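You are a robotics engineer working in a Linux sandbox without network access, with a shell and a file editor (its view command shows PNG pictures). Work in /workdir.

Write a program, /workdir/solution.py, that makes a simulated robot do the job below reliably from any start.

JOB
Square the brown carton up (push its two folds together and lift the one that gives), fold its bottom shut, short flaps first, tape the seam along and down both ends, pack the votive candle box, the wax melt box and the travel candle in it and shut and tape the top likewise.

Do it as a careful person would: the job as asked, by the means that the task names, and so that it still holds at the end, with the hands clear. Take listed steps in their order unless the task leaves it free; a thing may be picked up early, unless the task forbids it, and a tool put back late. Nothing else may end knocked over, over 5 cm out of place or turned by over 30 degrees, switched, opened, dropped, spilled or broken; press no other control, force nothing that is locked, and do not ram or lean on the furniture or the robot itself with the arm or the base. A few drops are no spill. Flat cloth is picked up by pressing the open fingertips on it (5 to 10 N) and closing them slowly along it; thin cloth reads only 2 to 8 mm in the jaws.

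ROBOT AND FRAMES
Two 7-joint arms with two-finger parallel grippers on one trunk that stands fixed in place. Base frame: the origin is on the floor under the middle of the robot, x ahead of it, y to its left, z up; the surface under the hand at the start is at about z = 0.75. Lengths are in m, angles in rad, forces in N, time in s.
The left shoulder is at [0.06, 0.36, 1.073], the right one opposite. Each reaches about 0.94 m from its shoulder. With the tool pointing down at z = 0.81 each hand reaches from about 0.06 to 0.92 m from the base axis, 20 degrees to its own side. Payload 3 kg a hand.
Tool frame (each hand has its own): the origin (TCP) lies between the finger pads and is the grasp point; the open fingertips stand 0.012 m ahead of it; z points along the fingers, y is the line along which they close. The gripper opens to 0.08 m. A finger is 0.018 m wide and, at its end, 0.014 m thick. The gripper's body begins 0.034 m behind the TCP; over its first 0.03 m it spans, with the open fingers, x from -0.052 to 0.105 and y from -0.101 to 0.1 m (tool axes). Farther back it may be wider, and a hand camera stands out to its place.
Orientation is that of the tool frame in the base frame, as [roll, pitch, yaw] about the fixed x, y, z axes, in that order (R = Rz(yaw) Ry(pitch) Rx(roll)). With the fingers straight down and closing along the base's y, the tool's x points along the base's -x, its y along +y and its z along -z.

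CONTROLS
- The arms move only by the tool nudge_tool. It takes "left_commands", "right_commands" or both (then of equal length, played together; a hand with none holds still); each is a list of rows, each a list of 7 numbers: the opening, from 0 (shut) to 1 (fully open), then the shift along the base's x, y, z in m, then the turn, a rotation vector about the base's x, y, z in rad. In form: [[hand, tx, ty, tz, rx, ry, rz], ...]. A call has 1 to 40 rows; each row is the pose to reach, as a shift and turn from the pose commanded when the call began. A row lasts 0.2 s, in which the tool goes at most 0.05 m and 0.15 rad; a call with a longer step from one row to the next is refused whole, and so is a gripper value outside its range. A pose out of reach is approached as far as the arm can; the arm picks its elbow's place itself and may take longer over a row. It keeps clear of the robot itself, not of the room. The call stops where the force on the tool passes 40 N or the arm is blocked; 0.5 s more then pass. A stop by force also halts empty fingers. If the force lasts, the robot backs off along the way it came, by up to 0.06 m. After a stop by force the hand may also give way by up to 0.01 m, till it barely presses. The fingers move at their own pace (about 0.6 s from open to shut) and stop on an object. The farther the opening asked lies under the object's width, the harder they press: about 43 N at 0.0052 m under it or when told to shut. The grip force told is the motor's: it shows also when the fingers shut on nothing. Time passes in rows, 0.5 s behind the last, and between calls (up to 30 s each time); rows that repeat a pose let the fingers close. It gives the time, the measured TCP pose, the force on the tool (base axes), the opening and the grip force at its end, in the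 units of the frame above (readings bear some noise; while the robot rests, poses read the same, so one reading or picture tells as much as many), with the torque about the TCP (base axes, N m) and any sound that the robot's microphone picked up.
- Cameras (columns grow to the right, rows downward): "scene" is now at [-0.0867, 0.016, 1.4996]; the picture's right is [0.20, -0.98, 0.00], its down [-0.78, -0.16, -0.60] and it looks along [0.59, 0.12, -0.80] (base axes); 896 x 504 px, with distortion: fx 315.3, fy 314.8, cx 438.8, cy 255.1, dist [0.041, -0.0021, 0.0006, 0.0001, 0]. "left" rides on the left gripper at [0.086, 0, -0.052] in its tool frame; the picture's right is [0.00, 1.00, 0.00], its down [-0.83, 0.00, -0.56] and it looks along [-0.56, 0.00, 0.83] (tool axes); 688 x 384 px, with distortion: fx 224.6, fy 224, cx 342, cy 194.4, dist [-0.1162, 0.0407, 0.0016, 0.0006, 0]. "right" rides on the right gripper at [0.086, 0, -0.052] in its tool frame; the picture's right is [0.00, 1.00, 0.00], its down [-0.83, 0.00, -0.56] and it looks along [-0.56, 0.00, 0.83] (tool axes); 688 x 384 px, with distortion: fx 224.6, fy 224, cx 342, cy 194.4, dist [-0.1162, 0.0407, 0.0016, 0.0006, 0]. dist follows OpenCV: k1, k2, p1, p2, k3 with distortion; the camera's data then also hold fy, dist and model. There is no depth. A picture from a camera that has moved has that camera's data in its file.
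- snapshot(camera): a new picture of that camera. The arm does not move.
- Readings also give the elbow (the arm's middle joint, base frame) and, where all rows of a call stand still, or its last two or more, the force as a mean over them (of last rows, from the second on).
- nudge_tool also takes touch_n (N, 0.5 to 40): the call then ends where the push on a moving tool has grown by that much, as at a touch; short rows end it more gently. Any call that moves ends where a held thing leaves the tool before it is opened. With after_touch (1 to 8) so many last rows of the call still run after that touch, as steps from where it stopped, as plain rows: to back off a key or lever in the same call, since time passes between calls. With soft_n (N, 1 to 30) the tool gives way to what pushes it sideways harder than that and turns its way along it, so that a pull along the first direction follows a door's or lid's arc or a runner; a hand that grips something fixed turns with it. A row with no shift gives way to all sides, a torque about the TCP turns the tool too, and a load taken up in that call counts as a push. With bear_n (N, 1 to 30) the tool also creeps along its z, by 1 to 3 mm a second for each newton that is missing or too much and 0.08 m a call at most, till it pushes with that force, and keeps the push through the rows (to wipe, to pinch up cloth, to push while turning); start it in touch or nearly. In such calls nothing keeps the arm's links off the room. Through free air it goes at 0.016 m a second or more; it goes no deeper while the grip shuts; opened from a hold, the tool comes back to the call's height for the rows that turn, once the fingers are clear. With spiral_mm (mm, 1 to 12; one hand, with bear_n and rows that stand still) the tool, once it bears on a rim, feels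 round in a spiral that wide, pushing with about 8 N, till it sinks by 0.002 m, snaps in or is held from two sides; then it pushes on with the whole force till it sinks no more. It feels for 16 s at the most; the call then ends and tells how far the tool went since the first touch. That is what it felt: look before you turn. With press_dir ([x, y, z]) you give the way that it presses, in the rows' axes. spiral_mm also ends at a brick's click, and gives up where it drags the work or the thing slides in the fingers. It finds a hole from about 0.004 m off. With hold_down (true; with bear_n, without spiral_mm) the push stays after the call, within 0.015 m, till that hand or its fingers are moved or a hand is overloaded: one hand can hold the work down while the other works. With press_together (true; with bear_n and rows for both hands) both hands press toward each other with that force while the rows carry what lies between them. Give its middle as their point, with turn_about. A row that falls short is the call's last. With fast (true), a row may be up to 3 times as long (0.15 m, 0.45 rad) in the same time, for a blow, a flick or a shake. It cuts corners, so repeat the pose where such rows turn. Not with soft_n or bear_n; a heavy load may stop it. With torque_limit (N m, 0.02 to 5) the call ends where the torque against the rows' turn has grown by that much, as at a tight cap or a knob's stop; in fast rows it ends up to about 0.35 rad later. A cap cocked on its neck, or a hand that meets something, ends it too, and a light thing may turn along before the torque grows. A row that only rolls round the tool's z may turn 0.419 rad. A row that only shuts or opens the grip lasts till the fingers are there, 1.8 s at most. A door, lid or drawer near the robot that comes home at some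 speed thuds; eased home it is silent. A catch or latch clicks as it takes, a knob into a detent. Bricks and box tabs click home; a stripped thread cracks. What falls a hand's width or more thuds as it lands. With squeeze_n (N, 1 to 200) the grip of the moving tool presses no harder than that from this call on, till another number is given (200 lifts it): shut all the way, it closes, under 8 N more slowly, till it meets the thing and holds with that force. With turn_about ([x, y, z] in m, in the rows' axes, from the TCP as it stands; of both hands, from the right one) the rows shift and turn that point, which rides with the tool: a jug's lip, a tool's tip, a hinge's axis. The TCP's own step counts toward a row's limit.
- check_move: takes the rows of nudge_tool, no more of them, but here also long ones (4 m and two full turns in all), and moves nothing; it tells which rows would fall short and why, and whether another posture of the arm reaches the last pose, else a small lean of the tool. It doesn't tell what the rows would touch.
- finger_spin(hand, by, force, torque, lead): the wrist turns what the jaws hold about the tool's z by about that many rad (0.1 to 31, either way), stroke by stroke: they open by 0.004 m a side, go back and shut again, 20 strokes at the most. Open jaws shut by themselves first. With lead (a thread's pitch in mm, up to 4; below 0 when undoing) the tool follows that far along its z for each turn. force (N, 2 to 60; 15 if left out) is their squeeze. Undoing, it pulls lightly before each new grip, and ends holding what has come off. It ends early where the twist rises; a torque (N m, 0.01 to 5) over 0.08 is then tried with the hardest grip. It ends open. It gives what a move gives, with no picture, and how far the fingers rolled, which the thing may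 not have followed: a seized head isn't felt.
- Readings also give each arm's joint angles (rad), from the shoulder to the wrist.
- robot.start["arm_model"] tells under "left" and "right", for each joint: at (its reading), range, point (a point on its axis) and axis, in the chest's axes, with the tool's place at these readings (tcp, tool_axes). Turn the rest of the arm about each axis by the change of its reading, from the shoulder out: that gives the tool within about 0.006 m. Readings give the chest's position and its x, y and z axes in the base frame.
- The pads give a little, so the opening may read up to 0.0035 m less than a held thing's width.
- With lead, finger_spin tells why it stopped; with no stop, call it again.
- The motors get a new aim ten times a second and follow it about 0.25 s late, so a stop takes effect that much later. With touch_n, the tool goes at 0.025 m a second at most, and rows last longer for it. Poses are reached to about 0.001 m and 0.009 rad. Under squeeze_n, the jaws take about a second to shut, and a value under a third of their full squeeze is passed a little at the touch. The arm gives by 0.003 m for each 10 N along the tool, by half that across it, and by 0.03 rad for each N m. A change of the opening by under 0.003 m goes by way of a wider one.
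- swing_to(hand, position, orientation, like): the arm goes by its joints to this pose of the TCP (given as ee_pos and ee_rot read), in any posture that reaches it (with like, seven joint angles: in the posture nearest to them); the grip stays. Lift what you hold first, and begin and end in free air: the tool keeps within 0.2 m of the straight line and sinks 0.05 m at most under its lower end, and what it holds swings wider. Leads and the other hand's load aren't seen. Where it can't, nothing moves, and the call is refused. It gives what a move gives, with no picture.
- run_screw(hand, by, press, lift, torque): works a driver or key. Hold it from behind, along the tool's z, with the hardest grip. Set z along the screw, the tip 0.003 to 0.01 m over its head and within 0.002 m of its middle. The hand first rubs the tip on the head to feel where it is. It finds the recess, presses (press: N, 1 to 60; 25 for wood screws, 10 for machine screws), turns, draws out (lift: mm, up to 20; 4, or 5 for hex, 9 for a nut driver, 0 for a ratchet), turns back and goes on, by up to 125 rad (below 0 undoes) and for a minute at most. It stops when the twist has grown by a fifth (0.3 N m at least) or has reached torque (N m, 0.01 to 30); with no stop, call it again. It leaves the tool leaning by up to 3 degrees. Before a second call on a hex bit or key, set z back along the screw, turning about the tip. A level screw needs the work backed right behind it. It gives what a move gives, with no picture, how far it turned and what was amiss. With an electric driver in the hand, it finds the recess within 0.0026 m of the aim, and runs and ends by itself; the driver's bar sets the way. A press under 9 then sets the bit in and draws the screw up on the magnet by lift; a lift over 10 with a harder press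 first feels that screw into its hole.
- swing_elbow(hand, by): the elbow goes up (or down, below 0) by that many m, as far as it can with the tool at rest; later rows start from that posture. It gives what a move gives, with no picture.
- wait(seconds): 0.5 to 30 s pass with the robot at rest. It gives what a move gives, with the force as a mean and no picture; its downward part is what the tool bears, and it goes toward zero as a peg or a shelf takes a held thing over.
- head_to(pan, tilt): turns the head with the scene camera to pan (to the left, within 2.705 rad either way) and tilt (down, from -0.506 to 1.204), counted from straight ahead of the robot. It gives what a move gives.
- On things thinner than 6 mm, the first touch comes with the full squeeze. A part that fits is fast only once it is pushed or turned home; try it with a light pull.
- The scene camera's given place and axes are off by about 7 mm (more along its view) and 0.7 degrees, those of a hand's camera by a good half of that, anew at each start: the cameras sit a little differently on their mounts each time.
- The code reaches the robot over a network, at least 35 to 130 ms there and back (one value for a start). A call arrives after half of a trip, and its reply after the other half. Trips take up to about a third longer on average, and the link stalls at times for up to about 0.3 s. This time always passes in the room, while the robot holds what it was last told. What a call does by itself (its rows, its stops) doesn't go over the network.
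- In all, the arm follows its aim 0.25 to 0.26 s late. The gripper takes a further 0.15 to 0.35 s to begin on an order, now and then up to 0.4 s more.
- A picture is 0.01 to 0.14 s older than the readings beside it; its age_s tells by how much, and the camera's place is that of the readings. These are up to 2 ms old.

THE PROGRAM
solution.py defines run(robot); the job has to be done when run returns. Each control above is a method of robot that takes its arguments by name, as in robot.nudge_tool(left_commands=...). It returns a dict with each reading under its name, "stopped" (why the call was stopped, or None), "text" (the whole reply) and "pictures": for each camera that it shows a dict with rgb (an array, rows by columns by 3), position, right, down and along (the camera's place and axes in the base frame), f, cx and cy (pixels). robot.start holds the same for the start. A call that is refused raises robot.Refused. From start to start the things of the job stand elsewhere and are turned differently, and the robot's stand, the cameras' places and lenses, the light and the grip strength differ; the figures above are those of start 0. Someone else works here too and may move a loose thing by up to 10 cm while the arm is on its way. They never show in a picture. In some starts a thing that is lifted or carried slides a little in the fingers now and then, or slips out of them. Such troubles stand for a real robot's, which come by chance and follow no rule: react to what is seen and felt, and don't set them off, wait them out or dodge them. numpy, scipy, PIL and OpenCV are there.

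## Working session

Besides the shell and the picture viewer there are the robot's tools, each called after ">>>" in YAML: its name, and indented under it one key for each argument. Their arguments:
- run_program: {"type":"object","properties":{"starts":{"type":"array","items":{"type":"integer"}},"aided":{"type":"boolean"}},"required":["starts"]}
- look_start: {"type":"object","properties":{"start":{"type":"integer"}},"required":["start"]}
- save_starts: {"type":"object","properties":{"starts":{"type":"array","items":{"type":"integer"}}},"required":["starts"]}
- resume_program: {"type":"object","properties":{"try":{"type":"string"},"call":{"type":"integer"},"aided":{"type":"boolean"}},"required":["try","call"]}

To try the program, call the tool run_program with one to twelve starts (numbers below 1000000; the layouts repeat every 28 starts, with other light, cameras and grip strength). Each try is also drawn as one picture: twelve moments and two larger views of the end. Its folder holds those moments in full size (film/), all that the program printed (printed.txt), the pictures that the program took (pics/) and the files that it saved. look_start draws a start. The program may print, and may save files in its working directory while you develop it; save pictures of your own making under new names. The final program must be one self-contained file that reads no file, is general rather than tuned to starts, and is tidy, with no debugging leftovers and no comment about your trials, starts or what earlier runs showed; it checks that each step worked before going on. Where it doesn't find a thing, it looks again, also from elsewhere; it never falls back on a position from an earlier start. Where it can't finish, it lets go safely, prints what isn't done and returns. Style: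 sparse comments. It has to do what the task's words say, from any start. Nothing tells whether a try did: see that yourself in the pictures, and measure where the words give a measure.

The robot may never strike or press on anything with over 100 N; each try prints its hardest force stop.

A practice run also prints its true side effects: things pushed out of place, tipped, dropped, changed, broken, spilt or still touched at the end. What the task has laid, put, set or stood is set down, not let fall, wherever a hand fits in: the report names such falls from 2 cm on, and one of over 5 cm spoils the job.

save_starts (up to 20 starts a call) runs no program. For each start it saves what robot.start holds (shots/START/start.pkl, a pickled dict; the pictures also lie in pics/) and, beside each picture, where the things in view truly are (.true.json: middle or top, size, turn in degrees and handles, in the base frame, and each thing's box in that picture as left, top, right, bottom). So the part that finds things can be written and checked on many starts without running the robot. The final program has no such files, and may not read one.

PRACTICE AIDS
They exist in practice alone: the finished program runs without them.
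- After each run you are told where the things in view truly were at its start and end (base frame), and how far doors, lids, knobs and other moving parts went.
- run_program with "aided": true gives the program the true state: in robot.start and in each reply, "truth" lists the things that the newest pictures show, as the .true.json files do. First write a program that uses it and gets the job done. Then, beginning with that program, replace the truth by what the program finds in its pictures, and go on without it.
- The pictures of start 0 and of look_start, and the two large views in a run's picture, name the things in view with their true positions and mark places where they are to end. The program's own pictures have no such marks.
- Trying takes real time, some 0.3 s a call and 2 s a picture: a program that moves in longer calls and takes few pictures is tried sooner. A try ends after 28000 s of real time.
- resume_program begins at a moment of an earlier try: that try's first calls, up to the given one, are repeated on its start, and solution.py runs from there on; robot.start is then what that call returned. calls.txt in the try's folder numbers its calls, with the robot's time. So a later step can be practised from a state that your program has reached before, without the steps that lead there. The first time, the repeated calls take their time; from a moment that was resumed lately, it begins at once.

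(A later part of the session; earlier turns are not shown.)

```bash
cd /workdir && cat src/f_moves.py
```

```text
def look_ways(f, side):
    return [Way(side, [(f.at(x, OUT[side] * out, height), leaning(OUT[side] * f.y, lean * DEG))], 1.0)
            for x, out, height, lean in ((-0.03, 0.15, 0.33, 10), (0.02, 0.13, 0.35, 10), (-0.08, 0.2, 0.33, 15), (0.02, 0.09, 0.37, 10))]


def end_look_ways(f, top, end):
    return [Way(side, [(f.at(end * x, 0, top + z), leaning(turn(EZ, by * DEG) @ f.x * end, 0))], 1.0)
            for x, z in ((0.13, 0.07), (0.11, 0.12)) for by in (0, 30, -30, 60, -60) for side in SIDES[::-1]]


def drag_ways(route, side, point):
    """A fingertip presses on a point of the flat carton and takes it along a route of frames."""
    def path(azimuths, lean, camera):
        turns = [leaning(turn(EZ, OUT[side] * azimuth * DEG) @ EX, lean * DEG, camera) for azimuth in np.linspace(*azimuths, len(route))]
        poses = [placed(f.at(*point, 2 * CARD), R, (-0.009 * camera * (lean > 0), 0, TIP)) for f, R in zip(route, turns)]
        return [raised(poses[0], 0.09)] + poses + [raised(poses[-1], 0.09)]
    hands = [((180, 180), 0, 1), ((100, 100), 0, 1), ((140, 140), 12, 1), ((135, 135), 25, -1), ((135, 135), 40, -1), ((180, 180), 30, -1)]
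    return [Way(side, path(*hand), 0.0) for hand in hands]


class Squaring:
    """Poses at the two folds of the flat carton: the left hand backs one, the right hand lifts the other."""

    def __init__(self, f):
        self.f, self.gives, self.long, self.pushed = f, -FOLD - 0.002, 0.204, dict.fromkeys(SIDES, 0.0)

    def left(self, y, z, lean=5 * DEG):
        return self.f.at(0, y, z), leaning(self.f.y, lean)

    def right(self, y, z):
        return placed(self.f.at(0, y, z), turn(self.f.x, 5 * DEG) @ self.f.R @ DOWN, (0, -0.04, TIP))

    def beside(self, side, gap):
        return self.left(FOLD + 0.012 + gap, 0.0145) if side == 'left' else self.right(-FOLD - 0.002 - gap, 0.0095)

    def opening(self, side, angle, lean=5):
        a, push = angle * DEG, np.interp(angle, [15, 25, 45], [1, 0.7, 0.3]) * self.pushed[side]
        stays = self.gives + self.long + 0.14 * np.cos(min(a, np.pi / 4)) - 0.04 * min(angle, 45) / 45
        if side == 'left':
            lean = np.interp(angle, [45, 65], [5, lean]) * DEG
            out, up = turn(EZ, lean)[:2, :2] @ (0.046, 0.034) + (0, 0.016)  # the corner of the hand's body, which meets the rising wall
            off = max(0.009 + 0.004 * np.sin(a), out - up / np.tan(a) + 0.004 / np.sin(a))
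            return self.left(stays + off - push, 0.0137 + 0.009 * np.sin(lean) + 0.002 * min(1, angle / 20), lean)
        under = np.interp(angle, [2, 60, 78], [0.004, 0.006, 0.011])
        return self.right(stays - self.long - 0.14 * np.cos(a) - 0.004 * np.sin(a) + push, 0.008 + 0.14 * np.sin(a) - under)

    def ways(self, side):
        def path(angles, lean):
            poses = [self.beside(side, 0.008)] + [self.opening(side, a, lean) for a in angles]
            return [raised(poses[0], 0.1)] + poses + [raised(poses[-1], 0.1)]
        if side == 'right':
            return [Way(side, path((2, 25, 45, 65, 85, 110, 138), 0), 1.0)]
        return [Way(side, path((2, 25, 45, 65, 85), lean), 0.7, lean, (), (hand_cloud([self.opening('right', 85)]),)) for lean in (5, 15)]

    def tube(self):
        return self.f.moved(0, self.gives + self.long / 2 + 0.14 * np.cos(np.pi / 4) - 0.04)


class Tipping:
    """Both hands clasp the carton and carry it through a quarter turn about the line between them."""

    KINDS = {  # half width, outline in x and z and the clasped point (from the walls' middle), the hands' first pitch, the turn
        'tube': (0.1035, both(0.1185), both(0.074), (0, 0.025), -32, 90),
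        'inverted': (0.074, both(0.1035), (-0.1185, 0.05), (0.02, 0.01), 55, -90),
        'side': (0.074, (-0.05, 0.1185), both(0.1035), (0.022, 0.045), 62, -90)}

    def __init__(self, stance, start, end):
        self.start, self.end = start, end
        self.half, xs, zs, self.grab, self.pitch, self.by = self.KINDS[stance]
        self.corners = box(xs, (0,), zs)

    def pose(self, side, style, share, gap=0.0, lift=0.0):
        f = self.start.toward(self.end, np.clip(2 * share - 0.5, 0, 1))
        angle, out = self.by * share * DEG, OUT[side] * f.y
        height = -(self.corners @ turn(EY, angle).T)[:, 2].min()
        point = f.at(*(turn(EY, angle) @ vec(self.grab[0], 0, self.grab[1]))) + EZ * (height + lift) + out * (self.half + gap)
        return placed(point, turn(f.y, style[0] * DEG + angle) @ leaning(out, style[1] * DEG, -1), (0.009, 0, TIP))

    def carry(self, side, style, gap=0.0):
        return [self.pose(side, style, share, gap, 0.012) for share in np.linspace(0, 1, 11)]

    def ways(self, side):
        def path(style):
            return ([self.pose(side, style, 0, 0.03, 0.09), self.pose(side, style, 0, 0.012)] + self.carry(side, style)
                    + [self.pose(side, style, 1, 0.012), self.pose(side, style, 1, 0.03, 0.09)])

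        def camera_clear(pitch, lean):
            crossing = self.grab + vec(np.sin(pitch * DEG), np.cos(pitch * DEG)) * 0.064 / np.cos(lean * DEG)
            return (crossing > self.corners.max(0)[::2] - 0.006).any()

        styles = [(self.pitch + more, lean) for lean in (52, 44, 60) for more in (0, -12, 12, -24)]
        return [Way(side, path(style), 0.6, style) for style in styles if camera_clear(*style)]


def pinch_ways(carton, end, rim):
    """A hand pinches one of the upright long flaps and carries the carton by it; a quarter turn may go either way round."""
    def path(start, edge, flip):
        def pose(f, z):
            return placed(f.at(0, edge * HALF_WIDE, rim + FLAP + z), f.R @ turn(EZ, flip) @ DOWN)
        carry = [pose(start.toward(end, share), -0.011) for share in np.linspace(0, 1, 7)]
        return [pose(start, 0.03), pose(start, -0.025)] + carry + [pose(end, -0.025), pose(end, 0.03)]
    starts = [f for f in (carton.moved(yaw=np.pi), carton) if abs(wrap(f.yaw - end.yaw)) < 2]
    return [Way(side, path(start, edge, flip), 0.5) for side in SIDES[::-1] for edge in (-1, 1) for flip in (0, np.pi) for start in starts]


class Flap:
    """One of the upper flaps; angles are in degrees, 0 upright and 90 shut."""

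    def __init__(self, f, rim, out, across):
        """out points from the carton's middle to the hinge; across is the place along it, as x and y."""
        long = abs(out @ f.y) > 0.5
        self.out, self.hinge = out, f.at(*across, rim - CARD * (not long)) + out * (HALF_WIDE if long else HALF_LONG)

    def along(self, angle):
        return EZ * np.cos(angle * DEG) - self.out * np.sin(angle * DEG)

    def edge(self, angle, force):
        """Where a fingertip is sent to press down on the free edge with a force."""
        return self.hinge + self.along(angle) * (FLAP + 0.001) + EZ * (CARD / 2 * abs(np.sin(angle * DEG)) - force * GIVE)

    def face(self, angle, R, gap=0.0, side=1, r=0.048):
        """The fingertips on the outer (1) or inner (-1) face; they roll from corner to corner, so that nothing slips."""
        normal = side * self.along(angle - 90)
        corner = -0.009 * np.sign(R[:, 0] @ normal)
        r -= corner * side * np.sign(R[:, 0] @ self.out)
        return placed(self.hinge + self.along(angle) * r + normal * (CARD / 2 + gap), R, (corner, 0, TIP))


class Folding:
    """Poses for shutting the upper flaps. Pressing on their edges keeps the force on the light carton downward."""

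    def __init__(self, f, rim, angles=(0, 0, 0, 0)):
        self.f, self.rim, self.start = f, rim, dict(zip(('left', 'right', 1, -1), angles))

    def short(self, side, end, angle, force=None):
        force = np.interp(angle, [15, 40, 90], [9, 6, 4]) if force is None else force
        flap, beyond = Flap(self.f, self.rim, end * self.f.x, (0, OUT[side] * 0.028)), 0.018 * np.tan(max(0, angle - 90) * DEG)
        return placed(flap.edge(angle, force) + flap.out * 0.004 + EZ * beyond, leaning(OUT[side] * self.f.y, 0))

    def short_ways(self):
        def path(side):
            return [pose for end in (1, -1) for pose in (raised(self.short(side, end, 0), 0.035), self.short(side, end, 0),
                                                         self.short(side, end, 100), raised(self.short(side, end, 60), 0.05))]
        return [Way(side, path(side), 0.0) for side in SIDES]

    def hold(self, lean, lift=0.0):
        at = self.f.at(0, 0.04 - 0.06 * np.tan(lean * DEG), self.rim - 0.005 + lift)
        return placed(at, leaning(self.f.y, lean * DEG), (0.009 * (lean > 0), 0, TIP))

    def hold_ways(self):
        right = hand_cloud(self.right_ways()[0].poses[:3])
        return [Way('left', [self.hold(lean, 0.1), self.hold(lean)], 1.0, lean, (), (right,)) for lean in (0, 10, 18)]

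    def right(self, angle, force=None):
        force = np.interp(angle, [15, 45, 90], [11, 7, 16]) if force is None else force
        edge = Flap(self.f, self.rim, -self.f.y, (0.045, 0)).edge(angle, force)
        return placed(edge, leaning(-self.f.y, np.interp(angle, [0, 45], [22, 32]) * DEG))

    def right_face(self, angle, gap=0.0):
        return Flap(self.f, self.rim, -self.f.y, (0.045, 0)).face(angle, leaning(-self.f.y, 35 * DEG), gap, r=0.05)

    def right_ways(self):
        first = self.right(self.start['right'])
        left = hand_cloud(self.left_ways()[0].poses[2:4])
        return [Way('right', [raised(first, 0.035), first, self.right(45), self.right_face(90)], 0.5, None, (), (left,))]

    def left(self, style, angle, force=None):
        force = np.interp(angle, [15, 45, 90], [12, 7, 9]) if force is None else force
        edge = Flap(self.f, self.rim, self.f.y, (style[2], 0)).edge(angle, force) + self.f.y * np.interp(angle, [0, 30, 60, 85], [0.004, 0.0055, 0.0055, 0.001])
        return placed(edge, leaning(turn(EZ, style[0] * DEG) @ self.f.x, style[1] * DEG), (0.009, 0, TIP))

    def left_ways(self):
        def path(style):
            poses = [self.left(style, angle) for angle in (self.start['left'], 45, 90)]
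            return [raised(poses[0], 0.035)] + poses + [raised(poses[-1], 0.04)]
        return [Way('left', path(style), 0.0, style) for style in ((135, 30, -0.06), (120, 30, -0.06), (135, 20, -0.055), (112, 25, -0.06))]

    def pin(self, lift=0.0):
        return placed(self.f.at(0.03, 0.06, self.rim + CARD / 2 + lift), leaning(self.f.y, 45 * DEG), (0.009, 0, TIP))

    def pin_ways(self):
        return [Way('left', [self.pin(0.04), self.pin()], 0.9)]

    def wing(self, side, angle, face, gap=0.0):
        out = OUT[side] * self.f.y
        return Flap(self.f, self.rim, out, (0, 0)).face(angle, leaning(out, (35 if face > 0 else 20) * DEG), gap, face)

    def spread_ways(self, side):
        return [Way(side, [raised(self.wing(side, 0, -1, 0.01), 0.05)] + [self.wing(side, a, -1) for a in (0, -45, -95)], 0.0)]

    def raise_ways(self, side):
        outside = self.wing(side, -55, 1, 0.02)
        return [Way(side, [raised(outside, 0.08), outside, self.wing(side, -25, 1), self.wing(side, 16, 1)], 0.0)]


def from_window(table, point):
    """The shift that brings a hand at a point out from under the window's sill."""
    return -table.y * np.clip(0.205 + table.local(point)[1], 0, 0.12)


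class Carrying:
    """Poses for one of the goods. A shallow grip lets it hang low in the carton, where the hand's body does not fit."""

    PACKED = {'votive candle box': (0.04, 0.009), 'wax melt box': (0.04, 0.049), 'travel candle': (-0.042, 0.009)}  # along, and what is under it
    DEEPEST = 0.053

    def __init__(self, name, table):
        self.name, self.table = name, table
        self.long, self.wide, self.tall = GOODS[name][1]

    def grip(self, f, flip=0.0, lean=0.0, roll=0.0):
        depth = min(0.017 + 0.009 * abs(np.sin(lean * DEG)), self.tall - 0.008)
        return placed(f.at(0, 0, self.tall - depth), f.R @ turn(EZ, flip) @ turn(EY, lean * DEG) @ turn(EX, roll * DEG) @ DOWN)

    def visit(self, f, style, height):
        """From a height down to the grip; near the window the hand comes in under the sill."""
        take, away = self.grip(f, *style), from_window(self.table, f.o)
        return [(take[0] + away + EZ * height, take[1]), (take[0] + away + EZ * 0.05, take[1]), raised(take, 0.04), take]

    def styles(self, f, leans):
        flips = sorted(np.arange(8) * np.pi / 4 if self.long == self.wide else (0, np.pi), key=lambda flip: abs(wrap(f.yaw + flip)))
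        rolls = (0, 7, -7) if self.long != self.wide and self.table.local(f.o)[1] > -0.16 else (0,)
        return [(side, opening, (flip, lean, roll)) for lean in leans for roll in rolls for opening in (1.0, (self.wide + 0.011) / 0.08)
                for side in SIDES[::1 if f.o[1] > 0 else -1] if OUT[side] * f.o[1] > -0.3 for flip in flips]

    def setting(self, f, style, height):
        return self.visit(f, style[:2], height)

    def packing(self, carton):
        """The hand's body goes across the carton, between the short flaps, with its camera toward the middle."""
        x, floor = self.PACKED[self.name]
        low = self.grip(Frame(*carton.at(x)[:2], carton.yaw + np.pi * (x < 0)))
        return [raised(low, 0.2), raised(low, max(floor, TABLE + self.DEEPEST + TIP - low[0][2]))]

    def ways(self, start, height, leans, onward, carton):
        styles = self.styles(start, leans)
        paths = {style: self.visit(start, style, 0.1) + self.visit(start, style, height)[2::-1] + onward(style) for style in {s[2] for s in styles}}
        shun = (carton_block(carton),)
        clear = {style for style, path in paths.items() if clearance(hand_balls(path[:-1]), shun) > 0}
        return [Way(side, paths[style], opening, style, (), shun) for side, opening, style in styles if style in clear]

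    def moving_ways(self, start, end, height, carton):
        return self.ways(start, height, (0, -15, 20, 32, 44), lambda style: self.setting(end, style, height), carton)

    def packing_ways(self, start, f):
        return self.ways(start, 0.2, (0,), lambda style: self.packing(f), Sight('upright', f, SPREAD))


def gun_grip(f, tilt=0.0, held=(0, 0)):
    """The hand on the gun, which may be tilted up about its nose; held tells how it has slid: toward the fingertips, and round."""
    R = f.R @ turn(EY, tilt * DEG)
    return f.at(GUN_NOSE) + R @ vec(-GUN_NOSE, 0, GUN_MIDDLE + held[0]), R @ turn(EY, held[1]) @ DOWN


def gun_lift(f, held=(0, 0)):
    """The nose stays on the table till the gun is so steep that its weight no longer turns it in a weak grip."""
    return [gun_grip(f, tilt, held) for tilt in arc(0, 33)] + [raised(gun_grip(f, 33, held), 0.04)]


def gun_ways(f, onward=()):
    """Ways to take the gun; with onward ways, in a posture from which the arm gets to them without a swing."""
    poses = [raised(gun_grip(f), 0.13)] + gun_lift(f)[::7]
    return [Way('right', poses + [raised(poses[-1], 0.16)] + way.poses, 0.7) for way in onward] or [Way('right', poses, 0.7)]


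def blade_lead(pitch):
    """How much nearer than the roller the blade comes to the near wall as the gun is tilted."""
    return max(0, 0.024 * np.sin(pitch * DEG) - 0.0075 * np.cos(pitch * DEG) - ROLLER)


class Taping:
    """Poses of the hand for the gun's roller: up the far end, along the seam and down the near end."""

    TAIL, TOP, CUT = 0.052, 85, 64
    END = HALF_LONG + 0.006 + ROLLER

    def __init__(self, f, rim, held=(0, 0)):
        self.f, self.top, self.held, self.reach = f, rim + CARD / 2, held, 0.168
        self.low = self.top - self.TAIL

    def pose(self, x, z, pitch):
        G = self.f.R @ turn(EY, pitch * DEG) @ turn(EX, np.pi / 2)
        return self.f.at(x, 0, z) + G @ vec(-self.reach, 0.031, self.held[0]), G @ turn(EY, self.held[1]) @ DOWN

    def ways(self):
        def path(far, near):
            end, top = self.END, self.top + ROLLER
            return [self.pose(end + 0.012, top + 0.04, far), self.pose(end + 0.012, self.low, far), self.pose(end, top, far),
                    self.pose(0.02, top, self.TOP), self.pose(-end, top, near + 4), self.pose(-end, self.low, near),
                    self.pose(-end - blade_lead(self.CUT), self.low, self.CUT), self.pose(-end - 0.02, top + 0.04, self.CUT)]
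        return [Way('right', path(*style), 0.0, style, [GUN_BALLS]) for style in ((98, 38), (91, 38), (91, 43))]


def closing_moves(f):
    """The ways for each move that shuts the carton at a frame, the tightest first."""
    low, high = (Folding(f, rim) for rim in sorted(RIM.values()))
    moves = [Taping(f, folding.rim).ways() for folding in (low, high)]
    moves += [[way._replace(poses=way.poses[:5]) for way in Tipping('inverted', f, f).ways(side)] for side in SIDES]
    for folding in (low, high):
        moves += [folding.left_ways(), folding.pin_ways(), folding.short_ways(), folding.hold_ways(), folding.right_ways()]
    return moves + [ways(side) for ways in (low.spread_ways, low.raise_ways) for side in SIDES]


def turning_moves(site, f):
    """The ways for each move that takes the carton from the work site, turns it over at a frame and brings it back."""
    moves = [tipping.ways(side) for tipping in (Tipping('side', f, f), Tipping('inverted', site, f)) for side in SIDES]
    return moves + [pinch_ways(f.moved(yaw=np.pi / 2), site, RIM['inverted'])] + [pinch_ways(f, site, RIM['upright'])] * (f is not site)
```

```bash
cd /workdir && cat src/g_site.py src/i_roll.py
```

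```text
STANDING = np.array([(0.105 * np.cos(a), 0.105 * np.sin(a), TABLE + z, 0.028) for a in np.arange(20) * np.pi / 10 for z in (0.03, 0.1)]
                    + lattice(both(0.04), both(0.04), [TABLE + 0.03], 0.04))
LYING = np.array(lattice(np.linspace(-0.1085, 0.1085, 12), np.linspace(-0.16, 0.16, 17), [TABLE + 0.005], 0.01))


def swept(ways):
    return np.vstack([hand_balls(way.poses, finger_balls(way.opening), *way.load) for way in ways])


def thinned(balls):
    balls = balls[balls[:, 2] - balls[:, 3] < TABLE + 0.28]
    balls = balls[np.argsort(balls[:, 2] - balls[:, 3])]
    return balls[np.unique(np.round(balls / [0.02, 0.02, 0.03, 0.01]), axis=0, return_index=True)[1]]


def carried(balls, frames):
    """Balls given about HOME, moved to each of the frames."""
    return np.vstack([np.column_stack([f.o + HOME.local(balls[:, :3]) @ f.R.T, balls[:, 3]]) for f in frames])


def gaps_at(balls, frames, blocks):
    """The clearance of balls given about HOME, if it is under 0.01, at each of the frames."""
    origins, turns, gaps = np.array([f.o for f in frames]), np.array([f.R.T for f in frames]), np.full(len(frames), 0.01)
    for block in blocks:
        low = balls[balls[:, 2] - balls[:, 3] - TABLE < block.middle[2] + block.half[2] + 0.01]
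        near = block.distance(origins + EZ * block.middle[2]) < np.hypot(*low[:, :2].T).max(initial=0) + 0.07
        at = origins[near, None] + HOME.local(low[:, :3]) @ turns[near]
        gaps[near] = np.minimum(gaps[near], (block.distance(at) - low[:, 3]).min(1, initial=1))
    return gaps


def route_through(*frames):
    route = [frames[0]]
    for a, b in zip(frames, frames[1:]):
        n = int(max(np.linalg.norm(b.o - a.o) / 0.015, abs(wrap(b.yaw - a.yaw)) / 0.08)) + 1
        route += [a.toward(b, (k + 1) / n) for k in range(n)]
    return route


def strokes_of(route):
    count = int(abs(wrap(route[-1].yaw - route[0].yaw)) / (50 * DEG)) + 1
    cuts = np.linspace(0, len(route) - 1, count + 1).round().astype(int)
    return [route[a:b + 1] for a, b in zip(cuts, cuts[1:])]


def hands_apart(*poses):
    a, b = (hand_balls([pose]) for pose in poses)
    return (np.linalg.norm(a[:, None, :3] - b[:, :3], axis=-1) - a[:, 3:] - b[:, 3]).min()


class Planner:
    """Finds places for the carton where both arms can work on it, and tells which goods are in the way there."""

    def __init__(self, rig, table):
        self.rig, self.table = rig, table
        self.ignore = ('carton', *GOODS)

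    def fixed(self):
        return [block for name, blocks in self.rig.room.items() if name not in self.ignore for block in blocks]

    def inside(self, point):
        return self.table.local(point)[..., 0]

    def hindering(self, balls):
        return [name for name in GOODS if clearance(balls, self.rig.room.get(name, [])) < 0.003]

    def cut_off(self, name, f, site):
        """Tells if no hand will get at one of the goods once the carton stands open."""
        ways = Carrying(name, self.table).moving_ways(f, f, 0.21, Sight('upright', site, SPREAD))
        return self.rig.choose(ways, (name, 'carton'), 0.3)[0] < 0.3

    def crowding(self, cloud, frames, moved=()):
        """The cost, at each frame, of what the balls of a cloud would meet."""
        costs = 40 * np.maximum(0, 0.003 - gaps_at(cloud, frames, self.fixed()))
        return costs + sum(0.25 * (gaps_at(cloud, frames, self.rig.room.get(name, [])) < 0.003) for name in GOODS if name not in moved)

    def cheapest(self, frames, costs, moves_at, ignore=None):
        """Tries frames in the order of their cost; gives the best one and the ways that were chosen for its moves."""
        spots, best = np.array([[*f.o[:2] / 0.035, f.yaw / (9 * DEG)] for f in frames]), (np.inf, None, None)
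        for tried in range(40):
            k = np.argmin(costs)
            if costs[k] > min(best[0] - 0.1, 9):
                break
            worst, chosen, moves = 0.8, [], moves_at(frames[k])
            for ways in moves or []:
                mark, way = self.rig.choose(ways, ignore or self.ignore)
                worst, chosen = min(worst, mark), chosen + [way]
                if worst < 0.05 or costs[k] + 2.5 * (0.8 - worst) > best[0]:
                    break
            else:
                if moves:
                    best = costs[k] + 2.5 * (0.8 - worst), frames[k], chosen
            note_site(frames[k], costs[k], worst, chosen, self.rig)  # DEV
            costs += (np.clip(0.8 - worst, 0.1, 1) if moves else 0.5) * np.exp(-((spots - spots[k]) ** 2).sum(1))
            costs[k] = np.inf
        if best[1] is None:
            raise Unreachable('there is no room on the table')
        return best[1:]

    def work_site(self):
        places = grid(HOME, (0.36, 0.68), (-0.44, 0.3), 0.015)
        places = places[(self.inside(places) > 0.08) & (self.inside(places) < 0.33)]
        places = places[np.hypot(places[:, 0], np.abs(places[:, 1]) + 0.3) < 0.92]
        frames = [Frame(x, y, yaw * DEG) for x, y, _ in places for yaw in np.interp(y, [-0.35, -0.1], [20, 3]) + np.array([-6, 0, 6])]
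        costs = np.array([0.25 * (((f.o[0] - 0.5) / 0.1) ** 2 + (np.clip(f.o[1] - 0.04, -0.2, 1) / 0.15) ** 2)
                          + 10 * max(0, 0.125 - self.inside(f.o)) for f in frames]) + np.tile([0.05, 0, 0.05], len(places))
        moves = closing_moves(HOME) + [Tipping('side', HOME, HOME).ways(side) for side in SIDES]
        cloud = thinned(np.vstack([swept([ways[1 if ways[0].load else 0] for ways in moves]), STANDING]))
        site, chosen = self.cheapest(frames, costs + self.crowding(cloud, frames), closing_moves)
        return site, np.vstack([swept(chosen), carried(STANDING, [site])])

    def turning_site(self, site, moved):
        frames = [site] + [Frame(x, y, site.yaw + yaw * DEG) for x, y, _ in grid(site, both(0.1), both(0.08), 0.02) for yaw in (-10, 0, 10)]
        frames = [f for f in frames if f is site or self.inside(f.o) > 0.085]
        costs = np.array([0.7 * (f is not site) + 3 * np.linalg.norm(f.o - vec(0.5, site.o[1], TABLE)) + abs(f.yaw - site.yaw) * 0.3 for f in frames])
        cloud = thinned(np.vstack([swept([Tipping('side', HOME, HOME).ways(side)[0] for side in SIDES]), STANDING]))
        f, chosen = self.cheapest(frames, costs + self.crowding(cloud, frames, moved), lambda f: turning_moves(site, f))
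        return f, np.vstack([swept(chosen), carried(STANDING, [f, f.toward(site, 0.5)])])

    def drag_route(self, start, end):
        """The shortest route with one bend along which the flat carton meets nothing that has to stay."""
        rim, fixed = LYING[(np.abs(LYING[:, :2]) > [0.1, 0.155]).any(1)], self.fixed()
        least = min(0.004, clearance(carried(rim, [start]), fixed) - 0.002)
        middle = start.toward(end, 0.5)
        bends = [Frame(*p[:2], start.toward(end, share).yaw) for p in grid(middle, both(0.12), both(0.12), 0.02) for share in (0.5, 0.15, 0.85)]
        bends = [bend for bend, gap in zip(bends, gaps_at(rim, bends, fixed)) if gap > least and self.inside(bend.o) > 0.08]
        for bend in sorted(bends, key=lambda b: np.linalg.norm(b.o - middle.o) + 0.03 * abs(wrap(b.yaw - middle.yaw)))[:80]:
            route = route_through(start, bend, end)
            if gaps_at(rim, route, fixed).min() > least:
                return route

    def drag_hands(self, stroke, ignore):
        """Ways for both hands to press on opposite ends of the flat carton, with their mark."""
        points = [sign * vec(x, y) for x, y in ((0, 0.14), (0.08, 0.135), (-0.08, 0.135), (0.1, 0.09), (-0.1, 0.09)) for sign in (1, -1)]
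        across = stroke[len(stroke) // 2].R[1, :2]
        best = -9.0, []
        for point in sorted(points, key=lambda p: -across @ unit(p))[:4]:
            (a, left), (b, right) = (self.rig.choose(drag_ways(stroke, side, point * OUT[side]), ignore, 0.6) for side in SIDES)
            mark = min(a, b, min(hands_apart(p, q) for p, q in zip(left.poses, right.poses)) / 0.03)
            best = (mark, [left, right]) if mark > best[0] or not best[1] else best
            if mark > 0.6:
                break
        return best

    def squaring_site(self, flat, site, moved):
        def moves_at(f):
            squaring = Squaring(f)
            moves = [squaring.ways(side) for side in SIDES] + [Tipping('tube', squaring.tube(), site).ways(side) for side in SIDES]
            if f is flat:
                return moves
            route = self.drag_route(flat, f)
            return route and moves + [[way] for stroke in strokes_of(route) for way in self.drag_hands(stroke, self.ignore)[1]]

        places = grid(site, both(0.12), both(0.15), 0.015)
        frames = [flat] + [Frame(x, y, yaw * DEG) for x, y, _ in places for yaw in range(-32, 25, 8)]
        frames = [f for f in frames if self.inside(f.o) > 0.08 and self.inside(f.at(0, FOLD)) > -0.04 and abs(wrap(f.yaw)) < 0.7]
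        costs = np.array([0.3 * (f is not flat) + np.linalg.norm(f.o - flat.o) + 0.1 * abs(wrap(f.yaw - flat.yaw)) + 0.6 * wrap(f.yaw) ** 2
                          + 2 * np.linalg.norm(f.at(0, 0.03) - site.o) + 6 * max(0, 0.13 - self.inside(f.o)) for f in frames])
        squaring = Squaring(HOME)
        clasps = [way._replace(poses=way.poses[:6]) for side in SIDES for way in Tipping('tube', squaring.tube(), squaring.tube()).ways(side)[:1]]
        cloud = thinned(np.vstack([swept(squaring.ways('left')[:1] + squaring.ways('right') + clasps), LYING]))
        f, chosen = self.cheapest(frames, costs + self.crowding(cloud, frames, moved), moves_at)
        if f is flat:
            return f, swept(chosen)
        return f, np.vstack([swept(chosen), carried(LYING, self.drag_route(flat, f)[1:])])

    def parking(self, name, start, site, needed, height, carton):
        """A free place for one of the goods, out of the balls that the work needs, from where it can be packed."""
        others = [block for key, blocks in self.rig.room.items() if key != name for block in blocks]
        needed = thinned(needed[needed[:, 2] - needed[:, 3] < TABLE + 0.055])
        places = grid(self.table, (0.05, 0.6), (-1.1, -0.135), 0.02)
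        places = places[(np.hypot(places[:, 0] - 0.06, np.abs(places[:, 1]) - 0.36) < 0.76) & (np.linalg.norm(places - start.o, axis=1) < 0.6)]
        turns = {round(wrap(yaw - start.yaw, np.pi), 2) for yaw in (start.yaw, self.table.yaw, self.table.yaw + np.pi / 2)}
        frames = [Frame(*p[:2], start.yaw + by) for p in places for by in (turns if 'box' in name else [0])]
        own = np.array(lattice(np.linspace(-1, 1, 3) * (GOODS[name][1][0] - 0.045) / 2, [0], [TABLE + 0.02], 0.038))
        frames = [f for f, gap in zip(frames, gaps_at(own, frames, others)) if gap > 0.004 and clearance(needed, blocks_of(name, f)) > 0.012]
        if not frames:
            raise Failed(f'there is no free place for the {name}')
        goods = Carrying(name, self.table)
        hand = thinned(hand_balls([goods.grip(HOME)], finger_balls(1.0)))
        costs = np.array([np.linalg.norm(f.o - start.o) + np.linalg.norm(f.o - site.o) + 0.05 * abs(f.yaw - start.yaw) for f in frames])
        costs += np.minimum(0.5, 30 * (0.01 - gaps_at(hand, frames, others))) * ('box' in name)
        return self.cheapest(frames, costs, lambda f: [goods.packing_ways(f, site), goods.moving_ways(start, f, height, carton)], (name, 'carton'))[0]


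class Rolling:
    """Guides the gun's roller over the carton by feel. Tape sticks only where it is pressed firmly, and on the end walls
    that pries a weak grip open; so there the hand is twisted about its grip, which leaves the gun where it is."""

    UP, ON = vec(0, 1), vec(-1, 0)

    def __init__(self, rig, moves, far, near):
        rig.wait()
        self.rig, self.moves, self.near = rig, moves, near
        self.at, self.pitch, self.twist = vec(moves.END + 0.012, moves.top + 0.05), far, 0.0
        self.rest, self.width, rig.heard = self.load(), rig.width('right'), ''

    def go(self, by=0.0, pitch=None, step=0.004):
        self.at, self.pitch = self.at + by, pitch or self.pitch
        p, R = self.moves.pose(*self.at, self.pitch)
        self.rig.go({'right': [(p, turn(self.moves.f.y, self.twist * DEG) @ R)]}, step, 12 * step)
        self.note()  # DEV

    def note(self):  # DEV
        if FINE[0]: state(self.rig, f'   {(self.at * 1000).round(1)} p{self.pitch:.0f} tw{self.twist:.1f} N{self.felt(self.ON):.1f},{self.felt(-self.UP):.1f} w{(self.rig.width("right") - self.width) * 1000:.1f} r{self.rig.heard.count("rip")}')  # DEV

    def load(self):
        """Force along the seam, force upward and torque, less the torque of the gun's weight."""
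        f, pitch = self.moves.f, self.pitch * DEG
        return vec(*self.rig.force('right') @ f.R[:, ::2], self.rig.torque('right') @ f.y - 0.21 * np.cos(pitch) - 0.09 * np.sin(pitch))

    def felt(self, way):
        """How hard the roller presses one way; the torque is the finer reading."""
        x, z = (self.moves.f.o - self.moves.pose(0, 0, self.pitch)[0]) @ self.moves.f.R[:, ::2]
        return -way @ np.linalg.lstsq([[1, 0], [0, 1], [20 * z, -20 * x]], (self.load() - self.rest) * (1, 1, 20), rcond=None)[0]

    def meet(self, way, force, give):
        for _ in range(14):
            missing = force - self.felt(way)
            if missing < 0.2 * force:
                return
            self.go(way * min(missing * give, 0.003))
        raise Failed('the roller did not meet the carton')

    def wring(self, way, force):
        while self.felt(way) < force and abs(self.twist) < 17:
            self.twist -= way[0] * (2.0 if self.rig.width('right') > self.width + 0.0004 else 1.0)
            self.go()

    def roll_on_wall(self, way, force, height):
        self.meet(way, 2.0, 0.0013)
        self.wring(way, force)
        for rise in np.diff(np.linspace(self.at[1], height, 6)):
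            self.go(self.UP * rise)
            self.wring(way, force)

    def round_edge(self, way, force, aside, mark):
        """Steps one way as far as a mark, and aside wherever the edge stands against that."""
        for _ in range(40):
            if self.felt(way) > force:
                self.go(aside * 0.002)
            elif (mark - self.at) @ way > 0:
                self.go(way * 0.0025)
            else:
                return
        raise Failed('the roller did not get round the edge')

    def up_far_end(self):
        moves = self.moves
        for force in 4.6, 5.2, 5.7:
            self.go(vec(moves.END + 0.012 - self.at[0], 0))
            self.go(vec(0, moves.low - self.at[1]), step=0.015)
            self.roll_on_wall(self.ON, force, moves.top - 0.002)
            self.twist = 0.0
            self.go()
            if 'rip' in self.rig.heard:
                return self.onto_top()
        raise Failed('the tape did not take')

    def onto_top(self):
        """Where the roller meets the top tells how far the gun has slid out of the hand."""
        self.round_edge(self.ON, 2.2, self.UP, self.at + self.ON * 0.021)
        self.meet(-self.UP, 9.0, 0.0003)
        slid = self.at[1] + 0.0025 - self.moves.top - ROLLER
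        self.moves.reach += slid
        self.at += slid * vec(np.cos(self.pitch * DEG), -np.sin(self.pitch * DEG))

    def along(self, *xs):
        for x in xs:
            self.go(vec(x - self.at[0], 0), np.interp(x, [-0.08, -0.03, 0.05], [self.near, 70, self.moves.TOP]))
            self.go(self.UP * np.clip((self.felt(-self.UP) - 9) * 0.0003, -0.002, 0.003))

    def down_near_end(self):
        top = self.at[1]
        self.round_edge(-self.UP, 3.0, self.ON, self.at - self.UP * 0.02)
        self.roll_on_wall(-self.ON, 5.0, top - ROLLER - self.moves.TAIL)

    def cut(self):
        for pitch in range(47, 70, 3):
            self.go(self.ON * (blade_lead(pitch) - blade_lead(self.pitch)), pitch, 0.005)
            self.wring(-self.ON, 5.0)
            if 'snap' in self.rig.heard:
                self.twist = 0.0
                self.go(self.ON * 0.02, step=0.005)
                return self.go(self.UP * 0.1, step=0.02)
        raise Failed('the tape was not cut')
```

```bash
cd /workdir && sed -n 1,270p src/j_job.py
```

```text
class Job:
    def __init__(self, robot):
        self.rig = Rig(robot)
        self.eyes = Eyes(self.rig)
        self.planner = self.site = self.turning = self.needed = self.gun_home = None
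        self.creased, self.cut, self.taped, self.packed = set(), set(), set(), set()
        self.outcomes, self.failures = [], Counter()

    def work(self):
        for _ in range(120):
            step = self.next_step()
            if not step:
                return
            checkpoint(self, step.__name__)  # DEV
            try:
                step()
            except Exception as trouble:
                print(f'Trouble in {step.__name__}: {trouble}')
                note_end(self)  # DEV
                self.failures[step.__name__] += 1
                self.let_go()
                if self.failures[step.__name__] > 5:
                    return self.give_up()
                if isinstance(trouble, Unreachable):
                    self.needed = None
                if self.eyes.sight and step != self.review:
                    self.outcomes.append(self.eyes.sight)

    def next_step(self):
        """What is to be done next, going by what was last seen."""
        if not self.planner:
            return self.survey
        if self.rig.load['right']:
            return self.lay_gun
        if self.outcomes:
            return self.review
        if self.gun_home:
            return self.take_gun
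        if 'upright' in self.taped:
            return None
        if self.needed is None:
            return self.plan
        stance, f, (*longs, _, _) = self.eyes.sight
        if stance == 'flat':
            return self.square
        if min(longs) > -28 and self.planner.hindering(self.needed):
            return self.clear
        if stance not in RIM or stance in self.taped:
            return self.tip
        if np.abs(longs).max() < 18 and f.facing(self.site.yaw).off(self.site, 0.2) > 0.03 + 0.02 * self.failures['carry']:
            return self.carry
        if stance == 'upright' and len(self.packed) < len(GOODS):
            return self.pack if max(longs) < -28 else self.spread_longs
        if min(longs) < -22:
            return self.raise_longs
        return self.seal if stance in self.creased else self.crease_shorts

    def give_up(self):
        rig = self.rig
        if rig.load['right']:
            with suppress(Failed):
                self.lay_gun()
        if rig.load['right']:
            rig.move({'right': [rig.shifted('right', -0.5 * EZ)]}, step=0.02, touch_n=3)
            rig.set_grip('right', 0.7)
            self.let_go()

    def undone(self):
        sealed = [stance for stance in self.taped if self.failures[stance] < 3]
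        parts = {'squaring the carton up': self.eyes.sight and self.eyes.sight.stance != 'flat',
                 'shutting and taping the bottom': 'inverted' in sealed,
                 **{f'packing the {name}': name in self.packed for name in GOODS},
                 'shutting and taping the top': 'upright' in sealed, 'putting the tape gun back': not self.gun_home}
        return [part for part, done in parts.items() if not done]

    def let_go(self):
        """Frees the hands after a mishap and draws them up; the gun is kept until it can be laid down."""
        rig, table, paths = self.rig, self.eyes.table, {}
        rig.free_elbows()
        rig.wait()
        for side in SIDES:
            if rig.load[side] and not rig.holds(side):
                rig.load[side] = ()
                self.eyes.lose('tape gun', side)
            if not rig.load[side] and rig.grip[side] < 0.05 and rig.width(side) > 0.0015:
                rig.set_grip(side, min(1.0, rig.width(side) / 0.08 + 0.25))
            p, R = rig.aimed[side]
            back = p + (0.015 * EZ if rig.load[side] else -0.02 * R[:, 2])
            out = back + 0.02 * EZ + (from_window(table, back) if table else 0)
            paths[side] = [(back, R), (out, R), (vec(*out[:2], max(out[2], TABLE + 0.3 + 0.12 * bool(rig.load[side]))), R)]
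        if rig.move(paths, step=0.02):
            for side in SIDES:
                rig.move({side: paths[side][2:]}, step=0.02)

    def survey(self):
        self.eyes.survey()
        self.planner = Planner(self.rig, self.eyes.table)

    def plan(self):
        planner = self.planner
        self.site, closing = planner.work_site()
        self.turning, turning = planner.turning_site(self.site, planner.hindering(closing))
        self.needed = np.vstack([closing, turning, swept(gun_ways(self.eyes.at['tape gun']))])
        print('site', self.site, 'turning', self.turning)  # DEV

    def review(self):
        """Sees what has become of the carton, and finds what has slipped out of a hand."""
        eyes = self.eyes
        eyes.see_carton(self.outcomes, self.failures['review'])
        stance, f, flaps = eyes.sight
        if stance in self.cut and min(flaps[:2]) > 75:
            if eyes.see_tape():
                self.taped.add(stance)
            else:
                print('The tape does not run along the seam and down both ends.')
                self.failures[stance] += 1
                if self.failures[stance] > 2:
                    self.taped.add(stance)
        for name in eyes.models:
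            if name not in self.rig.room and name not in self.packed:
                eyes.locate(name)
                if name in GOODS and stance == 'upright' and (np.abs(f.local(eyes.at[name].o)[:2]) < (HALF_LONG, HALF_WIDE)).all():
                    self.packed.add(name)
                    del self.rig.room[name]
        if self.gun_home and eyes.at['tape gun'].off(self.gun_home) < 0.025:
            self.gun_home = None
        self.outcomes, self.cut = [], set()

    def clear(self, more=()):
        """Puts goods that are in the way aside."""
        needed = np.vstack([self.needed, *more])
        for _ in range(6):
            names = self.planner.hindering(needed)
            if not names:
                return
            self.park(names[0], needed)
        raise Failed('the goods could not be put out of the way')

    def lay_flat(self):
        """Clears the way and slides the flat carton to where it can be squared."""
        eyes, planner, goal = self.eyes, self.planner, None
        for _ in range(7):
            if goal is None:
                goal, balls = planner.squaring_site(eyes.carton, self.turning, planner.hindering(self.needed))
                print('flat', eyes.carton, 'to', goal)  # DEV
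                self.clear([balls])
                for name in GOODS:
                    if not self.failures['square'] and planner.cut_off(name, eyes.at[name], self.site):
                        self.park(name, np.vstack([self.needed, balls]))
                eyes.see_carton([eyes.sight])
            flat = eyes.carton
            off = flat.off(goal, FOLD)
            if off < 0.03 and min(self.rig.choose(Squaring(flat).ways(side))[0] for side in SIDES) > 0.05:
                return
            route = planner.drag_route(flat, goal) if off > 0.004 else None
            if route is None or planner.hindering(carried(LYING, route[len(route) // 3:])):
                goal = None
            else:
                self.drag(strokes_of(route)[0])
        raise Failed('the flat carton could not be laid ready')

    def drag(self, stroke):
        rig = self.rig
        ways = self.planner.drag_hands(stroke, ('carton',))[1]
        rig.enter_both(ways[:1], ways[1:])
        self.eyes.check_carton(*SIDES)
        rig.go({way.side: [raised(way.poses[1], 0.02), raised(way.poses[1], 0.004)] for way in ways}, step=0.02)
        gone = rig.bear(dict.fromkeys(SIDES, -EZ), 4, 0.016)
        rig.go({way.side: [raised(pose, 0.004 - gone[way.side]) for pose in way.poses[2:-1]] for way in ways}, step=0.012)
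        state(rig, 'dragged')  # DEV
        rig.go({way.side: [raised(way.poses[-2], 0.01), way.poses[-1]] for way in ways}, step=0.03)
        self.eyes.see_carton([Sight('flat', stroke[-1])])

    def square(self):
        self.lay_flat()
        rig, f = self.rig, self.eyes.carton
        moves = Squaring(f)
        lean = rig.enter_both(*map(moves.ways, SIDES))[0].style
        self.eyes.check_carton(*SIDES)
        rig.go({side: [raised(moves.beside(side, 0.008), 0.025)] for side in SIDES}, step=0.03)
        rig.go({side: [moves.beside(side, 0.008), moves.beside(side, 0.0)] for side in SIDES}, step=0.005)
        rig.bear({side: -OUT[side] * f.y for side in SIDES}, 21, 0.025)
        left, right = (rig.pose(side) for side in SIDES)
        moves.gives = f.local(right[0] + right[1] @ vec(0, -0.04, TIP))[1]
        moves.long = f.local(left[0])[1] - 0.009 - moves.gives - 0.14
        moves.pushed = {side: OUT[side] * (rig.pose(side)[0] - rig.aimed[side][0]) @ f.y for side in SIDES}
        state(rig, f'pushed {moves.gives:.4f} {moves.long:.4f}')  # DEV
        if abs(moves.long - 0.2) > 0.008:
            raise Failed('the hands did not meet the two folds')
        self.outcomes = [Sight('tube', f.moved(0, 0.005))]
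        for first, last in ((2, 25), (25, 60), (60, 85)):
            rig.go({side: [moves.opening(side, a, lean) for a in arc(first, last, 3)[1:]] for side in SIDES}, step=0.008)
            state(rig, f'opened {last}')  # DEV
        rig.bear({'right': -EZ}, 19, 0.012)
        state(rig, 'borne')  # DEV
        rig.go({'left': [rig.shifted('left', f.y * 0.02 + EZ * 0.01), rig.shifted('left', f.y * 0.07 + EZ * 0.14)]}, step=0.03)

        def round_from(pose, first, angle, by=0.0):
            return pose[0] + 0.14 * f.R @ vec(0, np.cos(first * DEG) - np.cos(angle * DEG), np.sin(angle * DEG) - np.sin(first * DEG)) + by, pose[1]

        # The folds are pushed well past square, since they spring back.
        rig.go({'right': [round_from(rig.aimed['right'], 81.5, a) for a in arc(84, 134, 3)]}, step=0.01)
        rig.wait(2)
        state(rig, 'creased')  # DEV
        easing = [round_from(rig.pose('right'), 135, a, np.interp(a, [100, 135], [0.007, 0]) * EZ - np.interp(a, [100, 120], [0.005, 0]) * f.y)
                  for a in arc(132, 82, 3)]
        rig.go({'right': easing + [(easing[-1][0] - f.y * 0.03 + EZ * 0.03, easing[-1][1])]}, step=0.01)

    def tip(self):
        rig, (stance, f, _), end = self.rig, self.eyes.sight, self.turning
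        moves = Tipping(stance, f, end)
        style = {way.side: way.style for way in rig.enter_both(*map(moves.ways, SIDES))}
        self.eyes.check_carton(*SIDES)

        def poses(*at):
            return {side: [moves.pose(side, style[side], *where) for where in at] for side in SIDES}

        rig.go(poses((0, 0.014, 0.02), (0, 0.012), (0, 0.003)), step=0.02)
        gap = 0.003
        for _ in range(8):
            push = np.mean([OUT[side] * rig.force(side) @ f.y for side in SIDES])
            if push > 6.5:
                break
            gap -= min(0.003, (9 - push) * GIVE)
            rig.go(poses((0, gap)), step=0.003)
        else:
            raise Failed('the hands did not meet the carton')
        state(rig, f'clasped {gap:.4f} {list(style.values())}')  # DEV
        self.outcomes = [Sight(TIPPED[stance], end.moved(yaw=np.pi / 2 * (stance == 'tube'))), self.eyes.sight._replace(frame=end)]
        rig.go({side: moves.carry(side, style[side], gap) for side in SIDES}, step=0.015, angle=0.08)
        rig.go(poses((1, gap)), step=0.003)
        state(rig, 'set down')  # DEV
        rig.go(poses((1, gap + 0.003), (1, 0.012)), step=0.005)
        rig.go(poses((1, 0.03, 0.09)))

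    def carry(self):
        rig, sight = self.rig, self.eyes.sight
        way = rig.enter(pinch_ways(sight.frame, self.site, RIM[sight.stance]))
        side = way.side
        self.eyes.check_carton(side)
        rig.go({side: way.poses[1:2]}, step=0.02)
        rig.set_grip(side, 0)
        state(rig, f'pinched {side} {rig.width(side):.4f}')  # DEV
        if rig.width(side) < 0.001:
            raise Failed('the fingers missed the flap')
        self.outcomes = [sight._replace(frame=self.site)]
        rig.go({side: way.poses[2:-2]}, step=0.012, angle=0.08)
        rig.go({side: way.poses[-2:-1]}, step=0.004)
        rig.set_grip(side, 0.5)
        rig.go({side: [raised(rig.aimed[side], 0.055)]})

    def folding(self):
        stance, f, flaps = self.eyes.sight
        return Folding(f, RIM[stance], flaps)

    def crease_shorts(self):
        """Folds both short flaps in, past level, since they spring back."""
        rig, sight, folding = self.rig, self.eyes.sight, self.folding()
        side, crease = rig.enter(folding.short_ways()).side, 106 if sight.stance == 'inverted' else 103
        self.eyes.check_carton(side)
        self.outcomes = [sight._replace(flaps=(*sight.flaps[:2], 50, 50))]
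        for end in (1, -1):
            def at(angle, force=None):
                return folding.short(side, end, angle, force)
            rig.go({side: [raised(at(0, 0), 0.02), at(0, -9)]}, step=0.03)
            rig.go({side: [at(0)]}, step=0.002)
            state(rig, 'on short')  # DEV
            rig.go({side: [at(a) for a in arc(0, crease)]}, step=0.01)
```

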